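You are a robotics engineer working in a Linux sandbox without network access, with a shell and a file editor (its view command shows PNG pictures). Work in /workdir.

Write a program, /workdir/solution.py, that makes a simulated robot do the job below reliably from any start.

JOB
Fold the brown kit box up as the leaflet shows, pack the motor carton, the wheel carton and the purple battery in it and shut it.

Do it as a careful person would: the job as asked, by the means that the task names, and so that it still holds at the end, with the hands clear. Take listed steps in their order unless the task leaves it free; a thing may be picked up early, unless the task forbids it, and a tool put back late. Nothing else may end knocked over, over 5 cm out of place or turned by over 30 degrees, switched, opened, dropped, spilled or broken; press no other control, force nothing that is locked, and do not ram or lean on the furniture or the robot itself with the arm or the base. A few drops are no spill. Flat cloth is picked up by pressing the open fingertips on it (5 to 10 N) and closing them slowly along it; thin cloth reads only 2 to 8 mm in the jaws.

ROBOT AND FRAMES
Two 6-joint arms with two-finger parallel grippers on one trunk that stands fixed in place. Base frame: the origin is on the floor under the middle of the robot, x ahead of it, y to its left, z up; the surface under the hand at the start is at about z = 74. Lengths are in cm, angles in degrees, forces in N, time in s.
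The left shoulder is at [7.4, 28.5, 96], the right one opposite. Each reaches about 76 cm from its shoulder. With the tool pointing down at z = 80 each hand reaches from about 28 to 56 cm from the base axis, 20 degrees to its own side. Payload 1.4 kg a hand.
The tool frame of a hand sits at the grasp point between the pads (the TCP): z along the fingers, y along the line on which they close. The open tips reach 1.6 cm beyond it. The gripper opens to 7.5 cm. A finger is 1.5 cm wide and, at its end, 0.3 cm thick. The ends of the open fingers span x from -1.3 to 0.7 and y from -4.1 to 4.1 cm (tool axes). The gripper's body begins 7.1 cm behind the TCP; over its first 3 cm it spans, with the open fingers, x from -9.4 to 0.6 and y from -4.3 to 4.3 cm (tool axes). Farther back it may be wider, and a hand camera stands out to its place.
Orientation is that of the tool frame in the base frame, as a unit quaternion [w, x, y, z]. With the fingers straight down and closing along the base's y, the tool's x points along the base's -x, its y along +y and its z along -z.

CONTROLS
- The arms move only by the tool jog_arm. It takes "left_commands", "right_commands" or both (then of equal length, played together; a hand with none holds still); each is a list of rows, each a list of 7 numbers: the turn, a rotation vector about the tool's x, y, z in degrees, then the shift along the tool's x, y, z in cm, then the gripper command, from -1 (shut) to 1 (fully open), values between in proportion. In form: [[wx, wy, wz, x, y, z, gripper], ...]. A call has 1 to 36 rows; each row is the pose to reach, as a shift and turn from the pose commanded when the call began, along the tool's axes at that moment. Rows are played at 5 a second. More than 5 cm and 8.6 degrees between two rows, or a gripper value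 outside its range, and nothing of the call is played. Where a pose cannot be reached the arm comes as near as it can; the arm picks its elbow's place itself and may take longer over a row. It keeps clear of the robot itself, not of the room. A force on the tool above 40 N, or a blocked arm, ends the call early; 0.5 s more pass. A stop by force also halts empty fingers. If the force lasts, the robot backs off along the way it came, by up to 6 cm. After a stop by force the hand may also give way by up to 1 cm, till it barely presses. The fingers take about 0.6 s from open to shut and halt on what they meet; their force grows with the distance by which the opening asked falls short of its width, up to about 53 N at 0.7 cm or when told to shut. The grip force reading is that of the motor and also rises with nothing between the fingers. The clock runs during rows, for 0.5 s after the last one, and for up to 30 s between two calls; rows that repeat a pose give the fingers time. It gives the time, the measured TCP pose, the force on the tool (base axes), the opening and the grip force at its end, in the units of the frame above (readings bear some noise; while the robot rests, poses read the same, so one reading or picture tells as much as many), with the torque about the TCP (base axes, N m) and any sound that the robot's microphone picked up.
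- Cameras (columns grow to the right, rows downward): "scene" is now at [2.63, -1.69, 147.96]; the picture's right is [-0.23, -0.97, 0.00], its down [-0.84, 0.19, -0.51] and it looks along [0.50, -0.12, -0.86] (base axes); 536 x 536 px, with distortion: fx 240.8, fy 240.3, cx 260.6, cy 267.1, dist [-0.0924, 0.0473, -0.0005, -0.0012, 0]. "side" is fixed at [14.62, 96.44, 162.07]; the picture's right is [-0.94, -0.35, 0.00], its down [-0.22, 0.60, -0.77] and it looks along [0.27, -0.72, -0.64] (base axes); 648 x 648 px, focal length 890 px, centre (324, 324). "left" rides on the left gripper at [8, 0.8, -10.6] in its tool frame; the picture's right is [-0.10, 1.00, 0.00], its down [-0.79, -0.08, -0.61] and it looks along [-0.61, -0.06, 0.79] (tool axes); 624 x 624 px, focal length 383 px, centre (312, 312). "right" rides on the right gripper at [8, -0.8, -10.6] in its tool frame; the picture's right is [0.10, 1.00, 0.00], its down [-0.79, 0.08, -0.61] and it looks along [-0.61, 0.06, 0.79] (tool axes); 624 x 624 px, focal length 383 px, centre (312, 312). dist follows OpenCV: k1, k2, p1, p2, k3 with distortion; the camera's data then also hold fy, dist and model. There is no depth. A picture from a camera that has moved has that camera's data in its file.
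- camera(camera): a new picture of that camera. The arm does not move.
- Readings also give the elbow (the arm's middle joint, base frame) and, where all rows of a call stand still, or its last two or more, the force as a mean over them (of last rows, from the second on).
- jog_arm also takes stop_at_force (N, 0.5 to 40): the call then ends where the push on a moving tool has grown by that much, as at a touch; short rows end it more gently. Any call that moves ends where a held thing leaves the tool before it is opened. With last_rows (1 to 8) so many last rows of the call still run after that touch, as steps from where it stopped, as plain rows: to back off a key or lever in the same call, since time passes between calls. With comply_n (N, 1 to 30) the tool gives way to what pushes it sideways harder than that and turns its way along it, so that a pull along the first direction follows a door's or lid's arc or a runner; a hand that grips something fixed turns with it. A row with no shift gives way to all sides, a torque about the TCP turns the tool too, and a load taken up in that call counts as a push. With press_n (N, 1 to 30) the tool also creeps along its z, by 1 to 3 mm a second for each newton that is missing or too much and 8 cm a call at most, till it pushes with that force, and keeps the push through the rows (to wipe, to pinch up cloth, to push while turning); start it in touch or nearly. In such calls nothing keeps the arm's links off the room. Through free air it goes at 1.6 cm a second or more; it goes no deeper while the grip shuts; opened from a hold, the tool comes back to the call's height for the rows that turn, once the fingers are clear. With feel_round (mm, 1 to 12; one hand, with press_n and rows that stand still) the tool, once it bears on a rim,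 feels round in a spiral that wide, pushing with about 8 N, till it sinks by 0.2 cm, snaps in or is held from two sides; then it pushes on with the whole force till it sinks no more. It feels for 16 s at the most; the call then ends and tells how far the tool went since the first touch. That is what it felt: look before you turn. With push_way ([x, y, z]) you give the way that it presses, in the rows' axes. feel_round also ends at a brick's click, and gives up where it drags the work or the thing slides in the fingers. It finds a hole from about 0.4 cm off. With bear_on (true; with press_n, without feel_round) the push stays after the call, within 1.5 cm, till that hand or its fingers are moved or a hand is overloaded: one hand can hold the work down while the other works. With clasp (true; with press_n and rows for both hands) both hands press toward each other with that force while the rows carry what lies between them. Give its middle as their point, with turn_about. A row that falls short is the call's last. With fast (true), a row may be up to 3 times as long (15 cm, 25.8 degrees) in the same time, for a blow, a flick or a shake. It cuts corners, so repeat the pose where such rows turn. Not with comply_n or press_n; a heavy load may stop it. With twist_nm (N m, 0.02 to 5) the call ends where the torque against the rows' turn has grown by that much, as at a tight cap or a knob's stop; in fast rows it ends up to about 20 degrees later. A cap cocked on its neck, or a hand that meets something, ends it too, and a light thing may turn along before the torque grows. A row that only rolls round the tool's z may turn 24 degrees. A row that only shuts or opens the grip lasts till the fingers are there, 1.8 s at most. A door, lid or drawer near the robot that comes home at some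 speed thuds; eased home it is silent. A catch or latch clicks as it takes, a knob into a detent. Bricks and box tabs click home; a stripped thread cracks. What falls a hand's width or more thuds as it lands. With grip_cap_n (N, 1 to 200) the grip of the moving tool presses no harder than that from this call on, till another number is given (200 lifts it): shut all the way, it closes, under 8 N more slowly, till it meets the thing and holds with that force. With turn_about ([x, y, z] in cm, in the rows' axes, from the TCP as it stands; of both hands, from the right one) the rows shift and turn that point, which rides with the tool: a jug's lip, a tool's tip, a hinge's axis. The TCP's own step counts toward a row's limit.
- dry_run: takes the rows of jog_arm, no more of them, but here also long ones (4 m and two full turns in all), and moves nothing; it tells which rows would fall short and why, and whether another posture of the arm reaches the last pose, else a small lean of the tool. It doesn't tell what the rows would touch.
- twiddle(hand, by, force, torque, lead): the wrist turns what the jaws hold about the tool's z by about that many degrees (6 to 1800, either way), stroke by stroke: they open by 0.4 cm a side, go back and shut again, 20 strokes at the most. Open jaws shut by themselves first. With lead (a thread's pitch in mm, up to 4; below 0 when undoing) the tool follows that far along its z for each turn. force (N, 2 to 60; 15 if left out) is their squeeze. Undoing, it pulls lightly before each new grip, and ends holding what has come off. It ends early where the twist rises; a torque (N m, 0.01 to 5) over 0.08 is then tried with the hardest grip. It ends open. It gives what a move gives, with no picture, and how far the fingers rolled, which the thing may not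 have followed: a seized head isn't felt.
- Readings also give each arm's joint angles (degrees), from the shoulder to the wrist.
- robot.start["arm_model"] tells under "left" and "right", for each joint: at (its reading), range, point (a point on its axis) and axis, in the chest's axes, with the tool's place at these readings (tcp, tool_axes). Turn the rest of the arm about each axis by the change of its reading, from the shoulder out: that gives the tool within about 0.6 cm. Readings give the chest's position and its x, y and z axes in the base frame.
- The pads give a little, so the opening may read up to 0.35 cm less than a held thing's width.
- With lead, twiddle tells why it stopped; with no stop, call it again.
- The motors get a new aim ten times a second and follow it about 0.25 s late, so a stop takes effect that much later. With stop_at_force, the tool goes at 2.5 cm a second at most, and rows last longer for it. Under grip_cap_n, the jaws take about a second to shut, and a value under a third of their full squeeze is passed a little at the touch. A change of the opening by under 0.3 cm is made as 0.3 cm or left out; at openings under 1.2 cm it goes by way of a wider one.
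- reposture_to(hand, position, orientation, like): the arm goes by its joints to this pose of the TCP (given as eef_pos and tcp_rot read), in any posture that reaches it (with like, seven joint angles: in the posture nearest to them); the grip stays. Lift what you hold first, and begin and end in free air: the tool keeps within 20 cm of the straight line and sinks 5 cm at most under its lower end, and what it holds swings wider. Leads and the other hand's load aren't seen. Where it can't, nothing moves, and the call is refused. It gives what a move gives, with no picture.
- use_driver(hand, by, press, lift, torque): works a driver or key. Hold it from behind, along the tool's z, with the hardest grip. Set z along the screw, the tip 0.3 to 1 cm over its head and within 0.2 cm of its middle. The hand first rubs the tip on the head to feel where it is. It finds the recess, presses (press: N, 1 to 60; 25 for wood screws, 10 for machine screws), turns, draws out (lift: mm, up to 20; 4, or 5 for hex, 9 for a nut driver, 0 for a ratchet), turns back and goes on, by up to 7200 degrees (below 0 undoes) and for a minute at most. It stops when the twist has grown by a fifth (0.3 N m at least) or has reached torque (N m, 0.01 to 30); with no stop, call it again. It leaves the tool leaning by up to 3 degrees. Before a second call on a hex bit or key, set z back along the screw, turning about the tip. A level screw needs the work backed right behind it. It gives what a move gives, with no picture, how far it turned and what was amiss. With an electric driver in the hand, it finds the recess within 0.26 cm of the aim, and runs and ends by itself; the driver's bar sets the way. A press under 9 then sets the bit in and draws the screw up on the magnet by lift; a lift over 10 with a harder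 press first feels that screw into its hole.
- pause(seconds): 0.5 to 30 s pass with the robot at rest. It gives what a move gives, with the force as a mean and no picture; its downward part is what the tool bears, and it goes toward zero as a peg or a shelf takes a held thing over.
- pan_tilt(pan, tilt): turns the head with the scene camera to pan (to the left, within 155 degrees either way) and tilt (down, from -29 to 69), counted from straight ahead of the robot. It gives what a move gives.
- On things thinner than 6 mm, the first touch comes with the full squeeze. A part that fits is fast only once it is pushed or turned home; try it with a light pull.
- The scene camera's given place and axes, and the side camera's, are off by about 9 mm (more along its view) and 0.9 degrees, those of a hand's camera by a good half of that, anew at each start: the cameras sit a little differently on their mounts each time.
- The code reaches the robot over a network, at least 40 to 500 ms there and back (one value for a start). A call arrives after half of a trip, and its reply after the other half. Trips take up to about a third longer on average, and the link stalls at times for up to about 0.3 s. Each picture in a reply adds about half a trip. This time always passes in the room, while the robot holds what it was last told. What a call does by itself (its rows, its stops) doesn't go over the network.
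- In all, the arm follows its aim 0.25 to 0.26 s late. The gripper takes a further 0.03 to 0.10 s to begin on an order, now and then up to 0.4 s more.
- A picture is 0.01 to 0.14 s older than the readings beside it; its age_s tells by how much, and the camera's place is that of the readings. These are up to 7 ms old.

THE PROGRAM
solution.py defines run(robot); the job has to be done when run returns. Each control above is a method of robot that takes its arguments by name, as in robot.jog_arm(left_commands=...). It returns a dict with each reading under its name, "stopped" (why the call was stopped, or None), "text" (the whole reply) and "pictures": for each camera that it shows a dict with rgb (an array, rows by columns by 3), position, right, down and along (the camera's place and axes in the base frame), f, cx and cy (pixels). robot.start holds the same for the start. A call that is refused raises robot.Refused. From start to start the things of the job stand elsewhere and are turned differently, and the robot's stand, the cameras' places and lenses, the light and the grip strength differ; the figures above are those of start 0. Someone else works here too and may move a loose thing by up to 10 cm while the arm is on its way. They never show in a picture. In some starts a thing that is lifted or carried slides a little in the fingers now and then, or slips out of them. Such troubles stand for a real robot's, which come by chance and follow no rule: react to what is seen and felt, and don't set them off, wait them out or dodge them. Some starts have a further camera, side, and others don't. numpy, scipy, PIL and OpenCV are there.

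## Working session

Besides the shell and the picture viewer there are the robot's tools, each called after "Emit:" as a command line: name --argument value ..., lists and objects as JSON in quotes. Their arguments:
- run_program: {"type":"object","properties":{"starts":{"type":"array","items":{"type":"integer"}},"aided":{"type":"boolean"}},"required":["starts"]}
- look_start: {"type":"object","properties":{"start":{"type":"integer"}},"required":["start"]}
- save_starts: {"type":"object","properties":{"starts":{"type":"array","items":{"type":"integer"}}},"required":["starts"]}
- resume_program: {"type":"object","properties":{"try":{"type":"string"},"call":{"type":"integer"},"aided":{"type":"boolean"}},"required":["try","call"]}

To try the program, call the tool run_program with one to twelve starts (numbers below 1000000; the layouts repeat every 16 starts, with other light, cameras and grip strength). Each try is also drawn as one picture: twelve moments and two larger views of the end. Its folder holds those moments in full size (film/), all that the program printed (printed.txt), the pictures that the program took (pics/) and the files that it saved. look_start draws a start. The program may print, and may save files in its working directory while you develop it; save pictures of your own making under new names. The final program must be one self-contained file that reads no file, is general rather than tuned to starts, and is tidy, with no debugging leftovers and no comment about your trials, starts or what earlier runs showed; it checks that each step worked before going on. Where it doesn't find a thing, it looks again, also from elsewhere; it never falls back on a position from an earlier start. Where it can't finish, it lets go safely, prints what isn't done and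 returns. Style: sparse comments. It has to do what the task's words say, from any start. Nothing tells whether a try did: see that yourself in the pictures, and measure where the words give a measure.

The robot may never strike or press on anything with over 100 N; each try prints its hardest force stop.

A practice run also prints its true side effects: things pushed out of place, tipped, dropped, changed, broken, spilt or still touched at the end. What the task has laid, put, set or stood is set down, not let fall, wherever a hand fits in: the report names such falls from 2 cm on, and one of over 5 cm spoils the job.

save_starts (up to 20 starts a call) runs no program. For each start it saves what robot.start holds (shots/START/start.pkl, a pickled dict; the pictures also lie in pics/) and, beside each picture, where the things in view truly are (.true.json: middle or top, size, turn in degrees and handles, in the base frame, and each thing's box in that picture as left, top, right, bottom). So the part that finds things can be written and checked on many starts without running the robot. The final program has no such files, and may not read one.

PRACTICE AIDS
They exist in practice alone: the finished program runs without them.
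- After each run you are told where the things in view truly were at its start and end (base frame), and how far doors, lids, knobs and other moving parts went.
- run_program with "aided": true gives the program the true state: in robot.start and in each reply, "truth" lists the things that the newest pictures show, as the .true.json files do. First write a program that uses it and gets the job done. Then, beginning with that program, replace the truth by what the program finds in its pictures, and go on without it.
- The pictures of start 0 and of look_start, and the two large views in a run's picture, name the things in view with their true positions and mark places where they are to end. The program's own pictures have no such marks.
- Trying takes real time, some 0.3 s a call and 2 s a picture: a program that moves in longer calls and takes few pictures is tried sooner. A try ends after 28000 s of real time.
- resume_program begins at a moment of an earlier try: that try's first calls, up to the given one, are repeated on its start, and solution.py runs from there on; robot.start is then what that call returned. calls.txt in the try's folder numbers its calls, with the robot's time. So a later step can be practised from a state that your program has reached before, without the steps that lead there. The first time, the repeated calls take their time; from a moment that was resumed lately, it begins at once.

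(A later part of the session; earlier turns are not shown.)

```bash
cd /workdir; ls; ls dev; wc -l dev/*.py | tail -60; cat dev/kin.py dev/model.py
```

```text
dev
mk.py
pics
runs
shots
show.sh
solution.py
start0
tmp
an1.py
an2.py
base.py
base0.py
body.py
coll.py
debug.py
e1.py
e10.py
e11.py
e12.py
e13.py
e14.py
e15.py
e16.py
e17.py
e18.py
e19.py
e2.py
e20.py
e21.py
e22.py
e23.py
e24.py
e25.py
e26.py
e27.py
e28.py
e29.py
e3.py
e30.py
e31.py
e32.py
e33.py
e34.py
e35.py
e4.py
e5.py
e6.py
e7.py
e8.py
e9.py
geo.py
job.py
kin.py
kin_test.py
lib.py
mock.py
model.py
mont.py
see.py
sight.py
    17 dev/an1.py
    23 dev/an2.py
   154 dev/base.py
    61 dev/base0.py
   190 dev/body.py
    17 dev/coll.py
   120 dev/debug.py
    25 dev/e1.py
    25 dev/e10.py
    29 dev/e11.py
    17 dev/e12.py
     2 dev/e13.py
    34 dev/e14.py
    38 dev/e15.py
    34 dev/e16.py
    13 dev/e17.py
    40 dev/e18.py
    49 dev/e19.py
    23 dev/e2.py
    51 dev/e20.py
    52 dev/e21.py
    52 dev/e22.py
    41 dev/e23.py
    46 dev/e24.py
    48 dev/e25.py
    59 dev/e26.py
    64 dev/e27.py
    59 dev/e28.py
    51 dev/e29.py
    18 dev/e3.py
    26 dev/e30.py
    62 dev/e31.py
    19 dev/e32.py
     6 dev/e33.py
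     6 dev/e34.py
    24 dev/e35.py
    34 dev/e4.py
    33 dev/e5.py
    33 dev/e6.py
    26 dev/e7.py
    28 dev/e8.py
    34 dev/e9.py
    21 dev/geo.py
   109 dev/job.py
   101 dev/kin.py
    18 dev/kin_test.py
    16 dev/lib.py
    55 dev/mock.py
    82 dev/model.py
    16 dev/mont.py
   166 dev/see.py
   134 dev/sight.py
  2501 total
import itertools
import math

import cv2
import numpy as np
from scipy.fft import fft2, ifft2
from scipy.optimize import least_squares
from scipy.spatial.transform import Rotation as Rot

X, Y, Z = np.eye(3)
DOWN = np.diag([-1.0, 1.0, -1.0])
HANDS = ('left', 'right')
SIDE = {'left': 1.0, 'right': -1.0}
LIMITS = np.array([[-148, 173], [-88, 118], [2, 175], [-88, 88], [2, 178], [-118, 118]], float)
V = lambda *a: np.array(a, float)


def quat_R(q):
    return Rot.from_quat([q[1], q[2], q[3], q[0]]).as_matrix()


def R_quat(R):
    q = Rot.from_matrix(R).as_quat()
    return [float(v) for v in (q[3], q[0], q[1], q[2])]


def unit(v):
    v = np.asarray(v, float)
    return v / np.linalg.norm(v)


def rot(axis, deg):
    return cv2.Rodrigues(unit(axis) * math.radians(deg))[0]


def rotvec(R):
    return np.degrees(Rot.from_matrix(R).as_rotvec())


TOOL0 = np.array([[0, 0, 1.0], [0, 1, 0], [-1, 0, 0]])


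def fk(h, q, links=False):
    s = SIDE[h]
    R1 = rot(Z, -s * q[0])
    sh = V(6, 30 * s, 96) + R1 @ V(2, 0, 0)
    el = sh + R1 @ rot(Y, q[1]) @ V(0, 0, 26.4)
    R3 = R1 @ rot(Y, q[1] + q[2] - 90)
    j4 = el + R3 @ V(24.5, 0, 6)
    R4 = R3 @ rot(Y, q[3])
    w = j4 + R4 @ V(7.4, 0, 0)
    R = R4 @ rot(Z, s * (q[4] - 90)) @ rot(X, -s * q[5]) @ TOOL0
    p = w + R @ V(4.4, 0, 16.63)
    return (p, R, (sh, el, j4, w, R4)) if links else (p, R)


def ik(h, p, R):
    s = SIDE[h]
    w = p - R @ V(4.4, 0, 16.63) - V(6, 30 * s, 96)
    yaw = math.degrees(math.atan2(w[1], w[0]))
    Rl = rot(Z, -yaw) @ R
    z = Rl[:, 2]
    side = math.degrees(math.asin(np.clip(z[1], -1, 1)))
    pitch = math.atan2(-z[2], z[0])
    r = math.hypot(w[0], w[1]) - 2 - 7.4 * math.cos(pitch)
    u = w[2] + 7.4 * math.sin(pitch)
    a, b, d = 26.4, math.hypot(24.5, 6), math.hypot(r, u)
    if d > a + b - 0.05 or d < 5:
        return None
    q2 = 90 - math.degrees(math.atan2(u, r) + math.acos((a * a + d * d - b * b) / (2 * a * d)))
    q3 = 180 - math.degrees(math.acos((a * a + b * b - d * d) / (2 * a * b))) + math.degrees(math.atan2(6, 24.5))
    pitch = math.degrees(pitch)
    M = (rot(Y, pitch) @ rot(Z, side)).T @ Rl @ TOOL0.T
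    roll = math.degrees(math.atan2(M[2, 1], M[1, 1]))
    return V(-s * yaw, q2, q3, pitch + 90 - q2 - q3, 90 + s * side, -s * roll)


def margin(h, p, R):
    q = ik(h, p, R)
    return -99.0 if q is None else float(min((q - LIMITS[:, 0]).min(), (LIMITS[:, 1] - q).min()))


def jacobian(h, q):
    p, R = fk(h, q)
    J = np.zeros((6, 6))
    for j in range(6):
        p2, R2 = fk(h, q + 0.01 * np.eye(6)[j])
        J[:3, j] = (p2 - p) / 0.01
        J[3:, j] = rotvec(R2 @ R.T) / 0.01
    return J


def turned(vector):
    return cv2.Rodrigues(np.radians(np.asarray(vector, float)))[0]


def tool(z, x):
    """The tool's axes with the fingers along z and the camera's side towards x."""
    z = unit(z)
    x = unit(np.asarray(x, float) - z * (z @ x))
    return np.column_stack([x, np.cross(z, x), z])

# The kit box in its own frame: u across, v towards the lid, w up, from the middle of the floor's underside.
CARD = 0.3


def _panels():
    both = lambda half: half + [(-u, v) for u, v in half[::-1]]
    P = {
        'floor': (None, None, both([(9.15, -8.65), (9.15, 8.62)])),
        'front wall': ('floor', (0, -8.65, 0, -1), both([(9.22, -13.45), (9.22, -8.65)])),
        'wall top': ('front wall', (0, -13.45, 0, -1), both([(8.85, -14.15), (8.85, -13.45)])),
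        'inner wall': ('wall top', (0, -14.15, 0, -1), both([(3.2, -18.6), (3.4, -19.0), (6.6, -19.0), (6.8, -18.6), (8.6, -18.6), (8.8, -14.15)])),
        'back wall': ('floor', (0, 8.62, 0, 1), both([(9.15, 8.62), (9.15, 13.5)])),
        'lid': ('back wall', (0, 13.5, 0, 1), both([(8.7, 13.5), (8.7, 29.75)])),
        'lid flap': ('lid', (0, 29.75, 0, 1), both([(8.2, 29.75), (7.0, 33.7)])),
    }
    for name, s in (('left', -1), ('right', 1)):
        m = lambda pts: [(s * u, v) for u, v in pts][::s]
        P[name + ' side'] = ('floor', (s * 9.15, 0, s, 0), m([(9.15, -8.3), (13.95, -8.3), (13.95, 8.33), (9.15, 8.33)]))
        P[name + ' front ear'] = (name + ' side', (0, -8.3, 0, -1), m([(9.4, -14.2), (12.7, -14.2), (13.7, -12.3), (13.7, -8.3), (9.4, -8.3)]))
        P[name + ' back ear'] = (name + ' side', (0, 8.33, 0, 1), m([(9.4, 8.33), (13.7, 8.33), (13.7, 12.0), (12.7, 13.8), (9.4, 13.8)]))
        P[name + ' lid wing'] = ('lid', (s * 8.7, 0, s, 0), m([(8.7, 14.1), (9.8, 14.5), (11.4, 16.15), (12.65, 18.4), (12.65, 27.5), (8.7, 29.0)]))
    return {n: (p, h, np.array(q, float)) for n, (p, h, q) in P.items()}


PANELS = _panels()
NAMES = list(PANELS)
SLOTS = [np.array([(s * 3.15, -8.25), (s * 3.15, -7.72), (s * 6.85, -7.72), (s * 6.85, -8.25)][::s]) for s in (-1, 1)]


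def frames(angles):
    """For each panel the turn and shift that take it from the flat blank to its place."""
    F = {'floor': (np.eye(3), np.zeros(3))}
    for n, (parent, hinge, _) in PANELS.items():
        if parent:
            R, t = F[parent]
            at = V(hinge[0], hinge[1], CARD / 2)
            H = rot(np.cross(V(*hinge[2:], 0), Z), angles.get(n, 0.0))
            F[n] = R @ H, t + R @ (at - H @ at)
    return F


def _sites(step=1.3):
    """Short pieces of the cut edges and creases: panel, middle, half length as a vector, and the child for a crease."""
    out = []
    for k, (n, (parent, hinge, poly)) in enumerate(PANELS.items()):
        for ring in [poly] + (SLOTS if n == 'floor' else []):
            for a, b in zip(ring, np.roll(ring, -1, 0)):
                length = np.linalg.norm(b - a)
                count = max(1, round(length / step))
                for i in range(count if length > 0.8 else 0):
                    mid = a + (b - a) * (i + 0.5) / count
                    on = [c for c, (p, h, _) in PANELS.items() if n in (c, p) and h and abs((mid - h[:2]) @ h[2:]) < 0.01]
                    if n not in on:
                        out.append((k, *mid, CARD / 2, *((b - a) / count / 2), 0, NAMES.index(on[0]) if on else -1))
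    out = np.array(out)
    return out[:, 0].astype(int), out[:, 1:4], out[:, 4:7], out[:, 7].astype(int)


SITE_PANEL, SITE_AT, SITE_HALF, SITE_CHILD = _sites()


def inside(poly, q):
    a, b = poly[:, None], np.roll(poly, -1, 0)[:, None]
    with np.errstate(divide='ignore', invalid='ignore'):
        cross = ((a[..., 1] > q[:, 1]) != (b[..., 1] > q[:, 1])) & (
            q[:, 0] < a[..., 0] + (q[:, 1] - a[..., 1]) * (b[..., 0] - a[..., 0]) / (b[..., 1] - a[..., 1]))
    return cross.sum(0) % 2 == 1


def hidden(F, eye, P, slack=0.5):
    """Which of the points P some panel hides from the eye."""
    out = np.zeros(len(P), bool)
    far = np.linalg.norm(P - eye, axis=1)
    for n, (R, t) in F.items():
        e, q = (eye - t) @ R, (P - t) @ R
        with np.errstate(divide='ignore', invalid='ignore'):
            s = (CARD / 2 - e[2]) / (q[:, 2] - e[2])
        cut = (s > 0) & ((1 - s) * far > slack) & (abs(q[:, 2] - CARD / 2) > 0.2)
        if cut.any():
            out[cut] |= inside(PANELS[n][2], e[:2] + (q[cut, :2] - e[:2]) * s[cut, None])
    return out
```

```bash
cd /workdir; cat dev/body.py dev/job.py dev/debug.py
```

```text
TABLE = 74.0
OPEN = 7.5
TIP = V(0, 0, 1.6)
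SLACK = V(0.26, 1.25, 0.76, 0.71, 0.70, 0.63)  # degrees that friction keeps each joint short of its command
STIFF = V(80, 80, 80, 10, 10, 10)  # N m per radian


class Trouble(Exception):
    pass


class Aim:
    """A true pose of the tool, given by the place p of its point `at`, with the opening and the force to exert there."""
    def __init__(s, p, R, gap=0.0, F=(0, 0, 0), at=TIP):
        s.p, s.R, s.gap, s.F, s.at = np.array(p, float), R, gap, np.array(F, float), np.array(at, float)

    @property
    def tcp(s):
        return s.p - s.R @ s.at

    def but(s, **changes):
        return Aim(**{**vars(s), **changes})

    def on(s, at):
        return s.but(p=s.tcp + s.R @ at, at=at)

    def shifted(s, *d):
        return s.but(p=s.p + np.ravel(d))

    def towards(s, other, t):
        mix = lambda a, b: a + (b - a) * t
        return Aim(mix(s.p, other.p), s.R @ turned(rotvec(s.R.T @ other.R) * t), mix(s.gap, other.gap), mix(s.F, other.F), mix(s.at, other.at))


class Arm:
    """One arm, with the measured errors of its joints and of its camera's mount."""
    def __init__(s, name, reading):
        s.name = name
        s.offset, s.mount = np.zeros(6), np.zeros(6)
        s.slack, s.sag, s.lags = SLACK.copy(), np.zeros(6), []
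        s.read(reading)
        s.rest()

    def read(s, reading):
        s.q = ik(s.name, np.array(reading[s.name + '_eef_pos'], float), quat_R(reading[s.name + '_tcp_rot']))
        s.gap = reading[s.name + '_finger_gap']

    def rest(s):
        s.sent, s.way = s.q, np.zeros(6)
        s.aim = Aim(*s.pose(), s.gap, at=np.zeros(3)).on(TIP)

    def pose(s):
        return fk(s.name, s.q + s.offset)

    def place(s, at=None):
        p, R = s.pose()
        return p + R @ (s.aim.at if at is None else at)

    def joints(s, aim):
        q = ik(s.name, aim.tcp, aim.R)
        return None if q is None else q - s.offset

    def room(s, aim):
        """Degrees left to the nearest joint limit."""
        q = s.joints(aim)
        return -99.0 if q is None else min((q - LIMITS[:, 0]).min(), (LIMITS[:, 1] - q).min())

    def levers(s, q, at):
        J = jacobian(s.name, q + s.offset)
        return 0.573 * J[:3].T + np.cross(J[3:].T, fk(s.name, q + s.offset)[1] @ at / 100)

    def commands(s, aims):
        """Joint commands that reach the aims against friction and press with their force."""
        before, way, out = s.joints(s.aim), s.way, []
        for aim in aims:
            if s.room(aim) < 1.0:
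                raise Trouble(f'the {s.name} hand cannot reach {aim.p.round(1)}')
            q = s.joints(aim)
            way, before = np.clip(way + (q - before) / 0.15, -1, 1), q
            push = np.degrees(s.levers(q, aim.at) @ aim.F / STIFF) if aim.F.any() else 0
            out.append((np.clip(q + way * s.slack - s.sag + push, LIMITS[:, 0] + 0.3, LIMITS[:, 1] - 0.3), way, aim))
        return out

    def learn(s):
        """Refits friction and sag from where the arm has come to rest in free air."""
        s.lags.append((s.way, s.q - s.sent + s.way * SLACK))
        way, lag = map(np.array, zip(*s.lags[-30:]))
        for j in range(6):
            A = np.c_[-way[:, j], np.ones(len(way))] * (abs(way[:, j, None]) > 0.9)
            more, s.sag[j] = np.linalg.solve(A.T @ A + np.diag([0.7, 1.5]), A.T @ lag[:, j])
            s.slack[j] = SLACK[j] + more

    def force(s):
        """The force exerted at the aim's point, from the joints' springs less their friction."""
        torque = STIFF * np.radians(s.sent + s.sag - s.q - s.way * s.slack)
        w = 1 / (STIFF * np.radians(s.slack))
        return np.linalg.lstsq(s.levers(s.q, s.aim.at) * w[:, None], torque * w, rcond=None)[0]

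    def camera(s, q, eye, offset=None, mount=None):
        p, R = fk(s.name, q + (s.offset if offset is None else offset))
        mount = s.mount if mount is None else mount
        return p + R @ (eye[0] + mount[:3]), R @ turned(mount[3:]) @ eye[1]


class Body:
    def __init__(s, robot):
        s.robot = robot
        s.arm = {h: Arm(h, robot.start) for h in HANDS}

    def call(s, control, **arguments):
        try:
            reply = getattr(s.robot, control)(**arguments)
        except s.robot.Refused as why:
            raise Trouble(f'{control} was refused: {why}')
        for arm in s.arm.values():
            if arm.name + '_eef_pos' in reply:
                arm.read(reply)
        return reply

    def settle(s, hand, aim):
        """Goes to the aim through free air, and so learns the commanded pose anew."""
        arm = s.arm[hand]
        before, arm.sent = arm.q, arm.joints(aim)
        p, R = fk(hand, arm.sent)
        s.call('reposture_to', hand=hand, position=p.tolist(), orientation=R_quat(R))
        arm.way = np.clip((arm.sent - before) / SLACK, -1, 1)
        arm.aim = Aim(*arm.pose(), arm.aim.gap, at=np.zeros(3)).on(TIP)

    def go(s, step=2.0, turn=4.5, rows=1, hold=0, by_joints=False, **options):
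        """Moves the named hands together through an aim or a list of aims each."""
        goals = {h: options.pop(h) for h in HANDS if h in options}
        goals = {h: [s.arm[h].aim] + (g if isinstance(g, list) else [g]) for h, g in goals.items()}
        paths = {h: [] for h in goals}
        for k in range(max(map(len, goals.values())) - 1):
            legs = {h: (g[min(k, len(g) - 1)], g[min(k + 1, len(g) - 1)]) for h, g in goals.items()}
            n = max(max(np.linalg.norm(b.tcp - a.tcp) / step, np.linalg.norm(rotvec(a.R.T @ b.R)) / turn,
                        np.linalg.norm(b.F - a.F) / 2.5, rows) for a, b in legs.values())
            for h, (a, b) in legs.items():
                shares = np.linspace(0, 1, math.ceil(n) + 1)[1:]
                if by_joints:
                    q0, q1 = ik(h, a.tcp, a.R), ik(h, b.tcp, b.R)
                    if q1 is None:
                        raise Trouble(f'the {h} hand cannot reach {b.p.round(1)}')
                    paths[h] += [Aim(*fk(h, q0 + (q1 - q0) * t), b.gap, at=np.zeros(3)).on(b.at) for t in shares]
                else:
                    paths[h] += [a.towards(b, t) for t in shares]
        return s.play({h: p + p[-1:] * hold for h, p in paths.items()}, **options)

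    def play(s, paths, **options):
        hands = list(paths)
        now, plan = [(s.arm[h].sent,) for h in hands], []
        for row in zip(*[s.arm[h].commands(paths[h]) for h in hands]):
            poses = [(fk(h, a[0]), fk(h, b[0])) for h, a, b in zip(hands, now, row)]
            n = max(max(np.linalg.norm(a[0] - b[0]) / 4.6, np.linalg.norm(rotvec(a[1].T @ b[1])) / 8.0, 1) for a, b in poses)
            n = math.ceil(n / 3 if options.get('fast') else n)
            plan += [[(a[0] + (b[0] - a[0]) * (i + 1) / n, *b[1:]) for a, b in zip(now, row)] for i in range(n)]
            now = row
        size = math.ceil(len(plan) / math.ceil(len(plan) / 36))
        for first in range(0, len(plan), size):
            part, commands = plan[first:first + size], {}
            for k, h in enumerate(hands):
                p0, R0 = fk(h, s.arm[h].sent)
                rows = [(*fk(h, row[k][0]), row[k][2].gap) for row in part]
                commands[h + '_commands'] = [[*rotvec(R0.T @ R).tolist(), *(R0.T @ (p - p0)).tolist(), float(np.clip(gap / 3.75 - 1, -1, 1))]
                                             for p, R, gap in rows]
            reply = s.call('jog_arm', **commands, **options)
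            for h, last in zip(hands, part[-1]):
                s.arm[h].sent, s.arm[h].way, s.arm[h].aim = last
            if reply['stopped'] or 'out of reach' in reply['text']:
                for h in hands:
                    s.arm[h].rest()
                raise Trouble(reply['stopped'] or 'a move fell short')
        return reply

    def swing(s, **goals):
        s.go(step=3.0, turn=5.5, hold=2, by_joints=True, **goals)
        for h in goals:
            s.arm[h].learn()

    def view(s, camera):
        view = View(s.call('camera', camera=camera)['pictures'][camera])
        view.arm = s.arm.get(camera)
        if view.arm:
            view.q = view.arm.q
            p, R = fk(camera, view.q)
            view.eye = R.T @ (view.p - p), R.T @ view.R
            view.p, view.R = view.arm.camera(view.q, view.eye)
        return cardish(view)


OTHER = {'left': 'right', 'right': 'left'}
MOMENT = 22.0  # N cm at which a long crease yields
sin, cos = lambda a: math.sin(math.radians(a)), lambda a: math.cos(math.radians(a))


class Crease:
    """A crease in the box's frame at a place along it, with the way out along the flat panel and the way it folds."""
    def __init__(s, box, name, along, length):
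        parent, hinge, _ = PANELS[name]
        R, t = frames(box.angles)[parent]
        n = V(*hinge[2:], 0)
        s.o = R @ (V(hinge[0], hinge[1], CARD / 2) + abs(np.cross(n, Z)) * along) + t
        s.n, s.up, s.length, s.name = R @ n, R @ Z, length, name
        s.t = np.cross(s.n, s.up)

    def way(s, angle):
        return s.n * cos(angle) + s.up * sin(angle)

    def at(s, angle, radius=None):
        """A point on the outer face of the panel, folded that far."""
        return s.o + s.way(angle) * (radius or s.length) - s.way(angle + 90) * CARD / 2


def leaning(hand, degrees, out=0):
    """The fingers lean away from the other hand and close across the box."""
    return tool(V(math.tan(math.radians(out)), -SIDE[hand] * math.tan(math.radians(degrees)), -1), SIDE[hand] * Y)


def drag(body, box, goal):
    stages = [Box(*(box.place + (goal - box.place) * t)) for t in np.linspace(0, 1, 5)]
    paths = {}
    for h, v in (('left', 18), ('right', -8)):
        points = [b.at(0, v, CARD) for b in stages]
        pull = 7 * (0.5 * unit(points[-1] - points[0]) - Z)
        a, b = (Aim(p, tool(V(0.1, -0.25 * SIDE[h], -1), -X)) for p in (points[0], points[-1]))
        paths[h] = [a.shifted(3 * Z), a, a.but(F=-7 * Z), *(a.but(p=p, F=pull) for p in points), b.but(F=pull), b.but(F=-7 * Z), b, b.shifted(4 * Z)]
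    body.swing(**{h: p[0] for h, p in paths.items()})
    body.go(**{h: p[1:] for h, p in paths.items()}, step=1)
    box.move(*goal)


def holder(box, hand, u, v, lean=40, gap=4.0, press=18):
    """The aims that set a hand on the card and press it down."""
    down = box.aim((u, v, CARD), leaning(hand, lean), gap, at=V(0.6, 0, 1.6))
    return [down.shifted(5 * Z), down, down.but(F=-press * Z)]


def push(body, hand, aims, hold, **options):
    """One hand goes through the aims while the other holds the card against it."""
    aims = aims if isinstance(aims, list) else [aims]
    body.go(**{hand: aims, OTHER[hand]: [hold[2].but(F=hold[2].F - a.F * (0.6, 0.6, 0)) for a in aims]}, **options)


def start_side(body, box, side, along=3.0):
    """Starts a side wall's crease by pushing on the edge of its back ear: as the ear gives, the push gains a lever."""
    s = 1 if side == 'right' else -1
    hand = 'left' if s > 0 else 'right'
    arm, other, gap = body.arm[hand], OTHER[hand], 5.0
    c = Crease(box, side + ' side', 8.33, 4.55)
    R = rot(c.t, -4) @ leaning(hand, 32, 0 if s > 0 else 5)
    pad = V(0.6, np.sign(R[:, 1] @ c.n) * gap / 2, 1.6)

    def aim(wall, ear, inward, across):
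        return box.aim(c.at(wall) + along * (Y * cos(ear) + c.way(wall + 90) * sin(ear)), R, gap, c.way(wall + 90) * across - c.way(wall) * inward, pad)
    hold = holder(box, other, -5.5 * s, 8.33 + along - s)
    out = box.R @ c.n
    body.swing(**{hand: aim(0, 0, 0, 0).shifted(out + 5 * Z), other: hold[0]})
    body.go(**{hand: [aim(0, 0, 0, 0).shifted(0.7 * out + Z), aim(0, 0, 0, -2).shifted(0.7 * out), aim(0, 0, 2, -2)], other: hold[1:]}, step=1)
    push(body, hand, [aim(0, 0, 7, -1.5), aim(3, 7, 9, 1)], hold, step=0.4)
    lag = 0
    for wall, ear in ((7, 14), (11, 24), (16, 30), (23, 31), (30, 32), (32, 32)):
        goal = aim(wall, ear, 9.5, 1.7)
        lag += np.clip(arm.aim.p[2] - lag - arm.place()[2] - 0.2, -0.5, 0.8)
        push(body, hand, goal.shifted(lag * Z), hold, step=0.4)
        state(body, box, f'start {lag:.1f}', hand)  #DEV
    body.call('pause', seconds=2)
    end = aim(20, 20, 0, 0)
    body.go(**{hand: [end, end.shifted(2 * out), end.shifted(2 * out + 3 * Z)], other: hold[::-1]}, step=1.2)


def raise_side(body, box, side, top=135):
    s, name = 1 if side == 'right' else -1, side + ' side'
    hand = 'left' if s > 0 else 'right'
    other, gap = OTHER[hand], 6.0
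    c = Crease(box, name, s, 4.8)
    R = rot(c.t, -4) @ leaning(hand, 32, 0 if s > 0 else 8)
    pad = V(0.6, np.sign(R[:, 1] @ c.n) * gap / 2, 1.6)
    first = box.angles[name]
    depth = min(c.at(first)[2], 1.3)

    def aim(a):
        if a > 90:
            return box.aim(c.at(a, 3.5), R, gap, c.way(a + 90) * MOMENT / 3.5, pad)
        slope = min(np.interp(a - first, (0, 12), (-5, 14)), 90 - a)
        return box.aim(c.at(a) - Z * np.interp(a, (40, 90), (depth, 1.3)), R, gap, c.way(180 - slope) * min(MOMENT / 4.8 / sin(min(a + 10, 90)), 8), pad)
    hold = holder(box, other, -5.5 * s, -s)
    out = box.R @ c.n
    begin = aim(first).but(F=-2 * Z * (first < 14))
    body.swing(**{hand: begin.shifted(out + 5 * Z).but(F=np.zeros(3)), other: hold[0]})
    body.go(**{hand: [begin.shifted(0.7 * out + Z).but(F=np.zeros(3)), begin.shifted(0.7 * out), begin], other: hold[1:]}, step=1)
    for part in (first + V(0, 4, 8), first + V(12, 16, 20), np.linspace(first + 26, 60, 4), V(70, 80, 90), V(100, 110), V(120, top)):
        push(body, hand, [aim(a) for a in part], hold, step=0.7)
        state(body, box, 'sweep', hand)  #DEV
    body.call('pause', seconds=3)
    state(body, box, 'held', hand)  #DEV
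    back = [aim(a).but(F=np.zeros(3)) for a in (115, 91)]
    body.go(**{hand: back + [back[1].shifted(2.5 * out), back[1].shifted(2.5 * out + 4 * Z)], other: [hold[2]] + hold[::-1]}, step=1.2)


import builtins, pickle, time, base64, zlib, traceback
np.set_printoptions(suppress=True, linewidth=220, precision=2)
_out = open('out.txt', 'w')
def print(*a):
    builtins.print(*a, file=_out, flush=True)

class D:
    T, fresh, log, pics, calls, clock, last, cps = {}, [], [], [], 0, 0.0, None, {}

def _note(r):
    for t in r.get('truth') or []:
        D.T[t['name'].replace('brown kit box ', '')] = t
    D.fresh = [t['name'].replace('brown kit box ', '') for t in r.get('truth') or []]
    if 'clock' in r: D.clock = r['clock']
    if 'left_eef_pos' in r: D.last = r

_call = Body.call
def _logged(s, control, **kw):
    r = _call(s, control, **kw)
    D.calls += 1
    _note(r)
    D.log.append((D.calls, control, {k: v for k, v in r.items() if k not in ('pictures', 'truth', 'text')}))
    if control == 'camera':
        D.pics.append(dict(call=D.calls, cam=kw['camera'], pic=r['pictures'][kw['camera']], truth=r.get('truth'), arms={h: dict(vars(a), aim=dict(vars(a.aim))) for h, a in s.arm.items()}))
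    else:
        for line in r['text'].split('\n'):
            k = line.split(':')[0]
            if not (k.startswith(('left_', 'right_', 'chest', 'head', 'clock')) or 'joints allow' in k or 'so far' in k):
                print('   !!', D.calls, line)
    return r
Body.call = _logged

def true_box(box):
    t = D.T['brown kit box']
    box.move(*t['centre'][:2], t['yaw'])
    for n in NAMES[1:]:
        if n in D.T and 'now' in D.T[n]: box.angles[n] = D.T[n]['now']

SHORT = {n: ''.join(w[0] for w in n.split()).upper() for n in NAMES}
SHORT.update({'lid': 'LID', 'lid flap': 'FLAP'})
def state(body, box, tag='', *hands):
    t = D.T.get('brown kit box')
    msg = f"[{D.calls} {D.clock:.0f}s] {tag}:"
    if t:
        d = box.local(V(*t['centre']))
        msg += f" box {d[0]:.1f} {d[1]:.1f} {d[2]:.1f} y{(t['yaw'] - box.place[2] + 180) % 360 - 180:.0f} t{t['tilt']:.0f} | " + ' '.join(f"{SHORT[n]} {D.T[n]['now']:.0f}" for n in D.fresh if n in SHORT and 'now' in D.T[n] and abs(D.T[n]['now']) > 0.5)
    f = lambda v: ','.join(f'{x:.1f}' for x in v)
    for h in hands:
        a = body.arm[h]
        msg += f" | {h[0]} {f(box.local(a.place()))} e {f((a.place() - a.aim.p) @ box.R)} F {','.join(f'{x:.0f}' for x in a.force() @ box.R)} g {a.gap:.1f}/{D.last[h + '_gripper_force']:.0f}"
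    print(msg)
    D.cps[D.calls] = snapshot(body, box)

def snapshot(body, box):
    arms = {h: dict(vars(a), aim=dict(vars(a.aim))) for h, a in body.arm.items()}
    return pickle.dumps(dict(arms=arms, box=vars(box), calls=D.calls, T=D.T))

def checkpoint(name, body, box):
    D.cps[name] = snapshot(body, box)
    print('checkpoint', name, 'call', D.calls)

def restore(robot):
    S = pickle.loads(zlib.decompress(base64.b64decode(SAVED)))
    body = Body.__new__(Body); body.robot = robot; body.arm = {}
    for h, d in S['arms'].items():
        a = body.arm[h] = Arm.__new__(Arm); vars(a).update(d); a.aim = Aim(**d['aim'])
    box = Box(0, 0, 0); vars(box).update(S['box'])
    D.calls, D.T = S['calls'], S['T']
    if type(robot).__name__ == 'Mock': robot.resume(body, D.T)
    return body, box

def begin(robot):
    body = Body(robot)
    body.doubt = V(1.5, 1.5, 0.9)
    for h in HANDS:
        body.settle(h, PARKED[h])
    box = find_blank(body)
    state(body, box, 'scene')
    if D.T:
        true_box(box); body.doubt = V(0.03, 0.03, 0.1)
    if type(robot).__name__ != 'Mock': calibrate(body, box)
    for a in body.arm.values(): print(a.slack, a.sag)
    checkpoint('cal', body, box)
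    return body, box

def run(robot):
    _note(robot.start)
    body = None
    try:
        body, box = restore(robot) if 'SAVED' in globals() else begin(robot)
        if type(robot).__name__ == 'Mock': robot.body, robot.box = body, box
        exp(body, box)
    except Trouble as e:
        print('FAILED', e, [f'{f.name}:{f.lineno}' for f in traceback.extract_tb(e.__traceback__)][1:4])
        if body: 
            state(body, box, 'at failure', *HANDS)
            body.call('camera', camera='side' if 'side' in robot.start.get('pictures', {}) or globals().get('HAS_SIDE') else 'scene')
    finally:
        pickle.dump((D.log, D.pics), open('log.pkl', 'wb'))
        pickle.dump(D.cps, open('cps.pkl', 'wb'))


MOCK = lambda body: type(body.robot).__name__ == 'Mock'
def look(body, box, **fake):
    if MOCK(body):
        box.angles.update({k.replace('_', ' '): v for k, v in fake.items()}); return
    body.view('side' if globals().get('HAS_SIDE', True) else 'scene')
    state(body, box, 'look')
    true_box(box)
    D.cps[D.calls] = snapshot(body, box)

def attempt(body, box, f, *a, **k):
    try:
        f(body, box, *a, **k)
    except Trouble as e:
        print(f.__name__, a, e)
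        if not MOCK(body):
            for h in HANDS: body.settle(h, Aim(body.arm[h].place(TIP) + 5 * Z, body.arm[h].aim.R))
```

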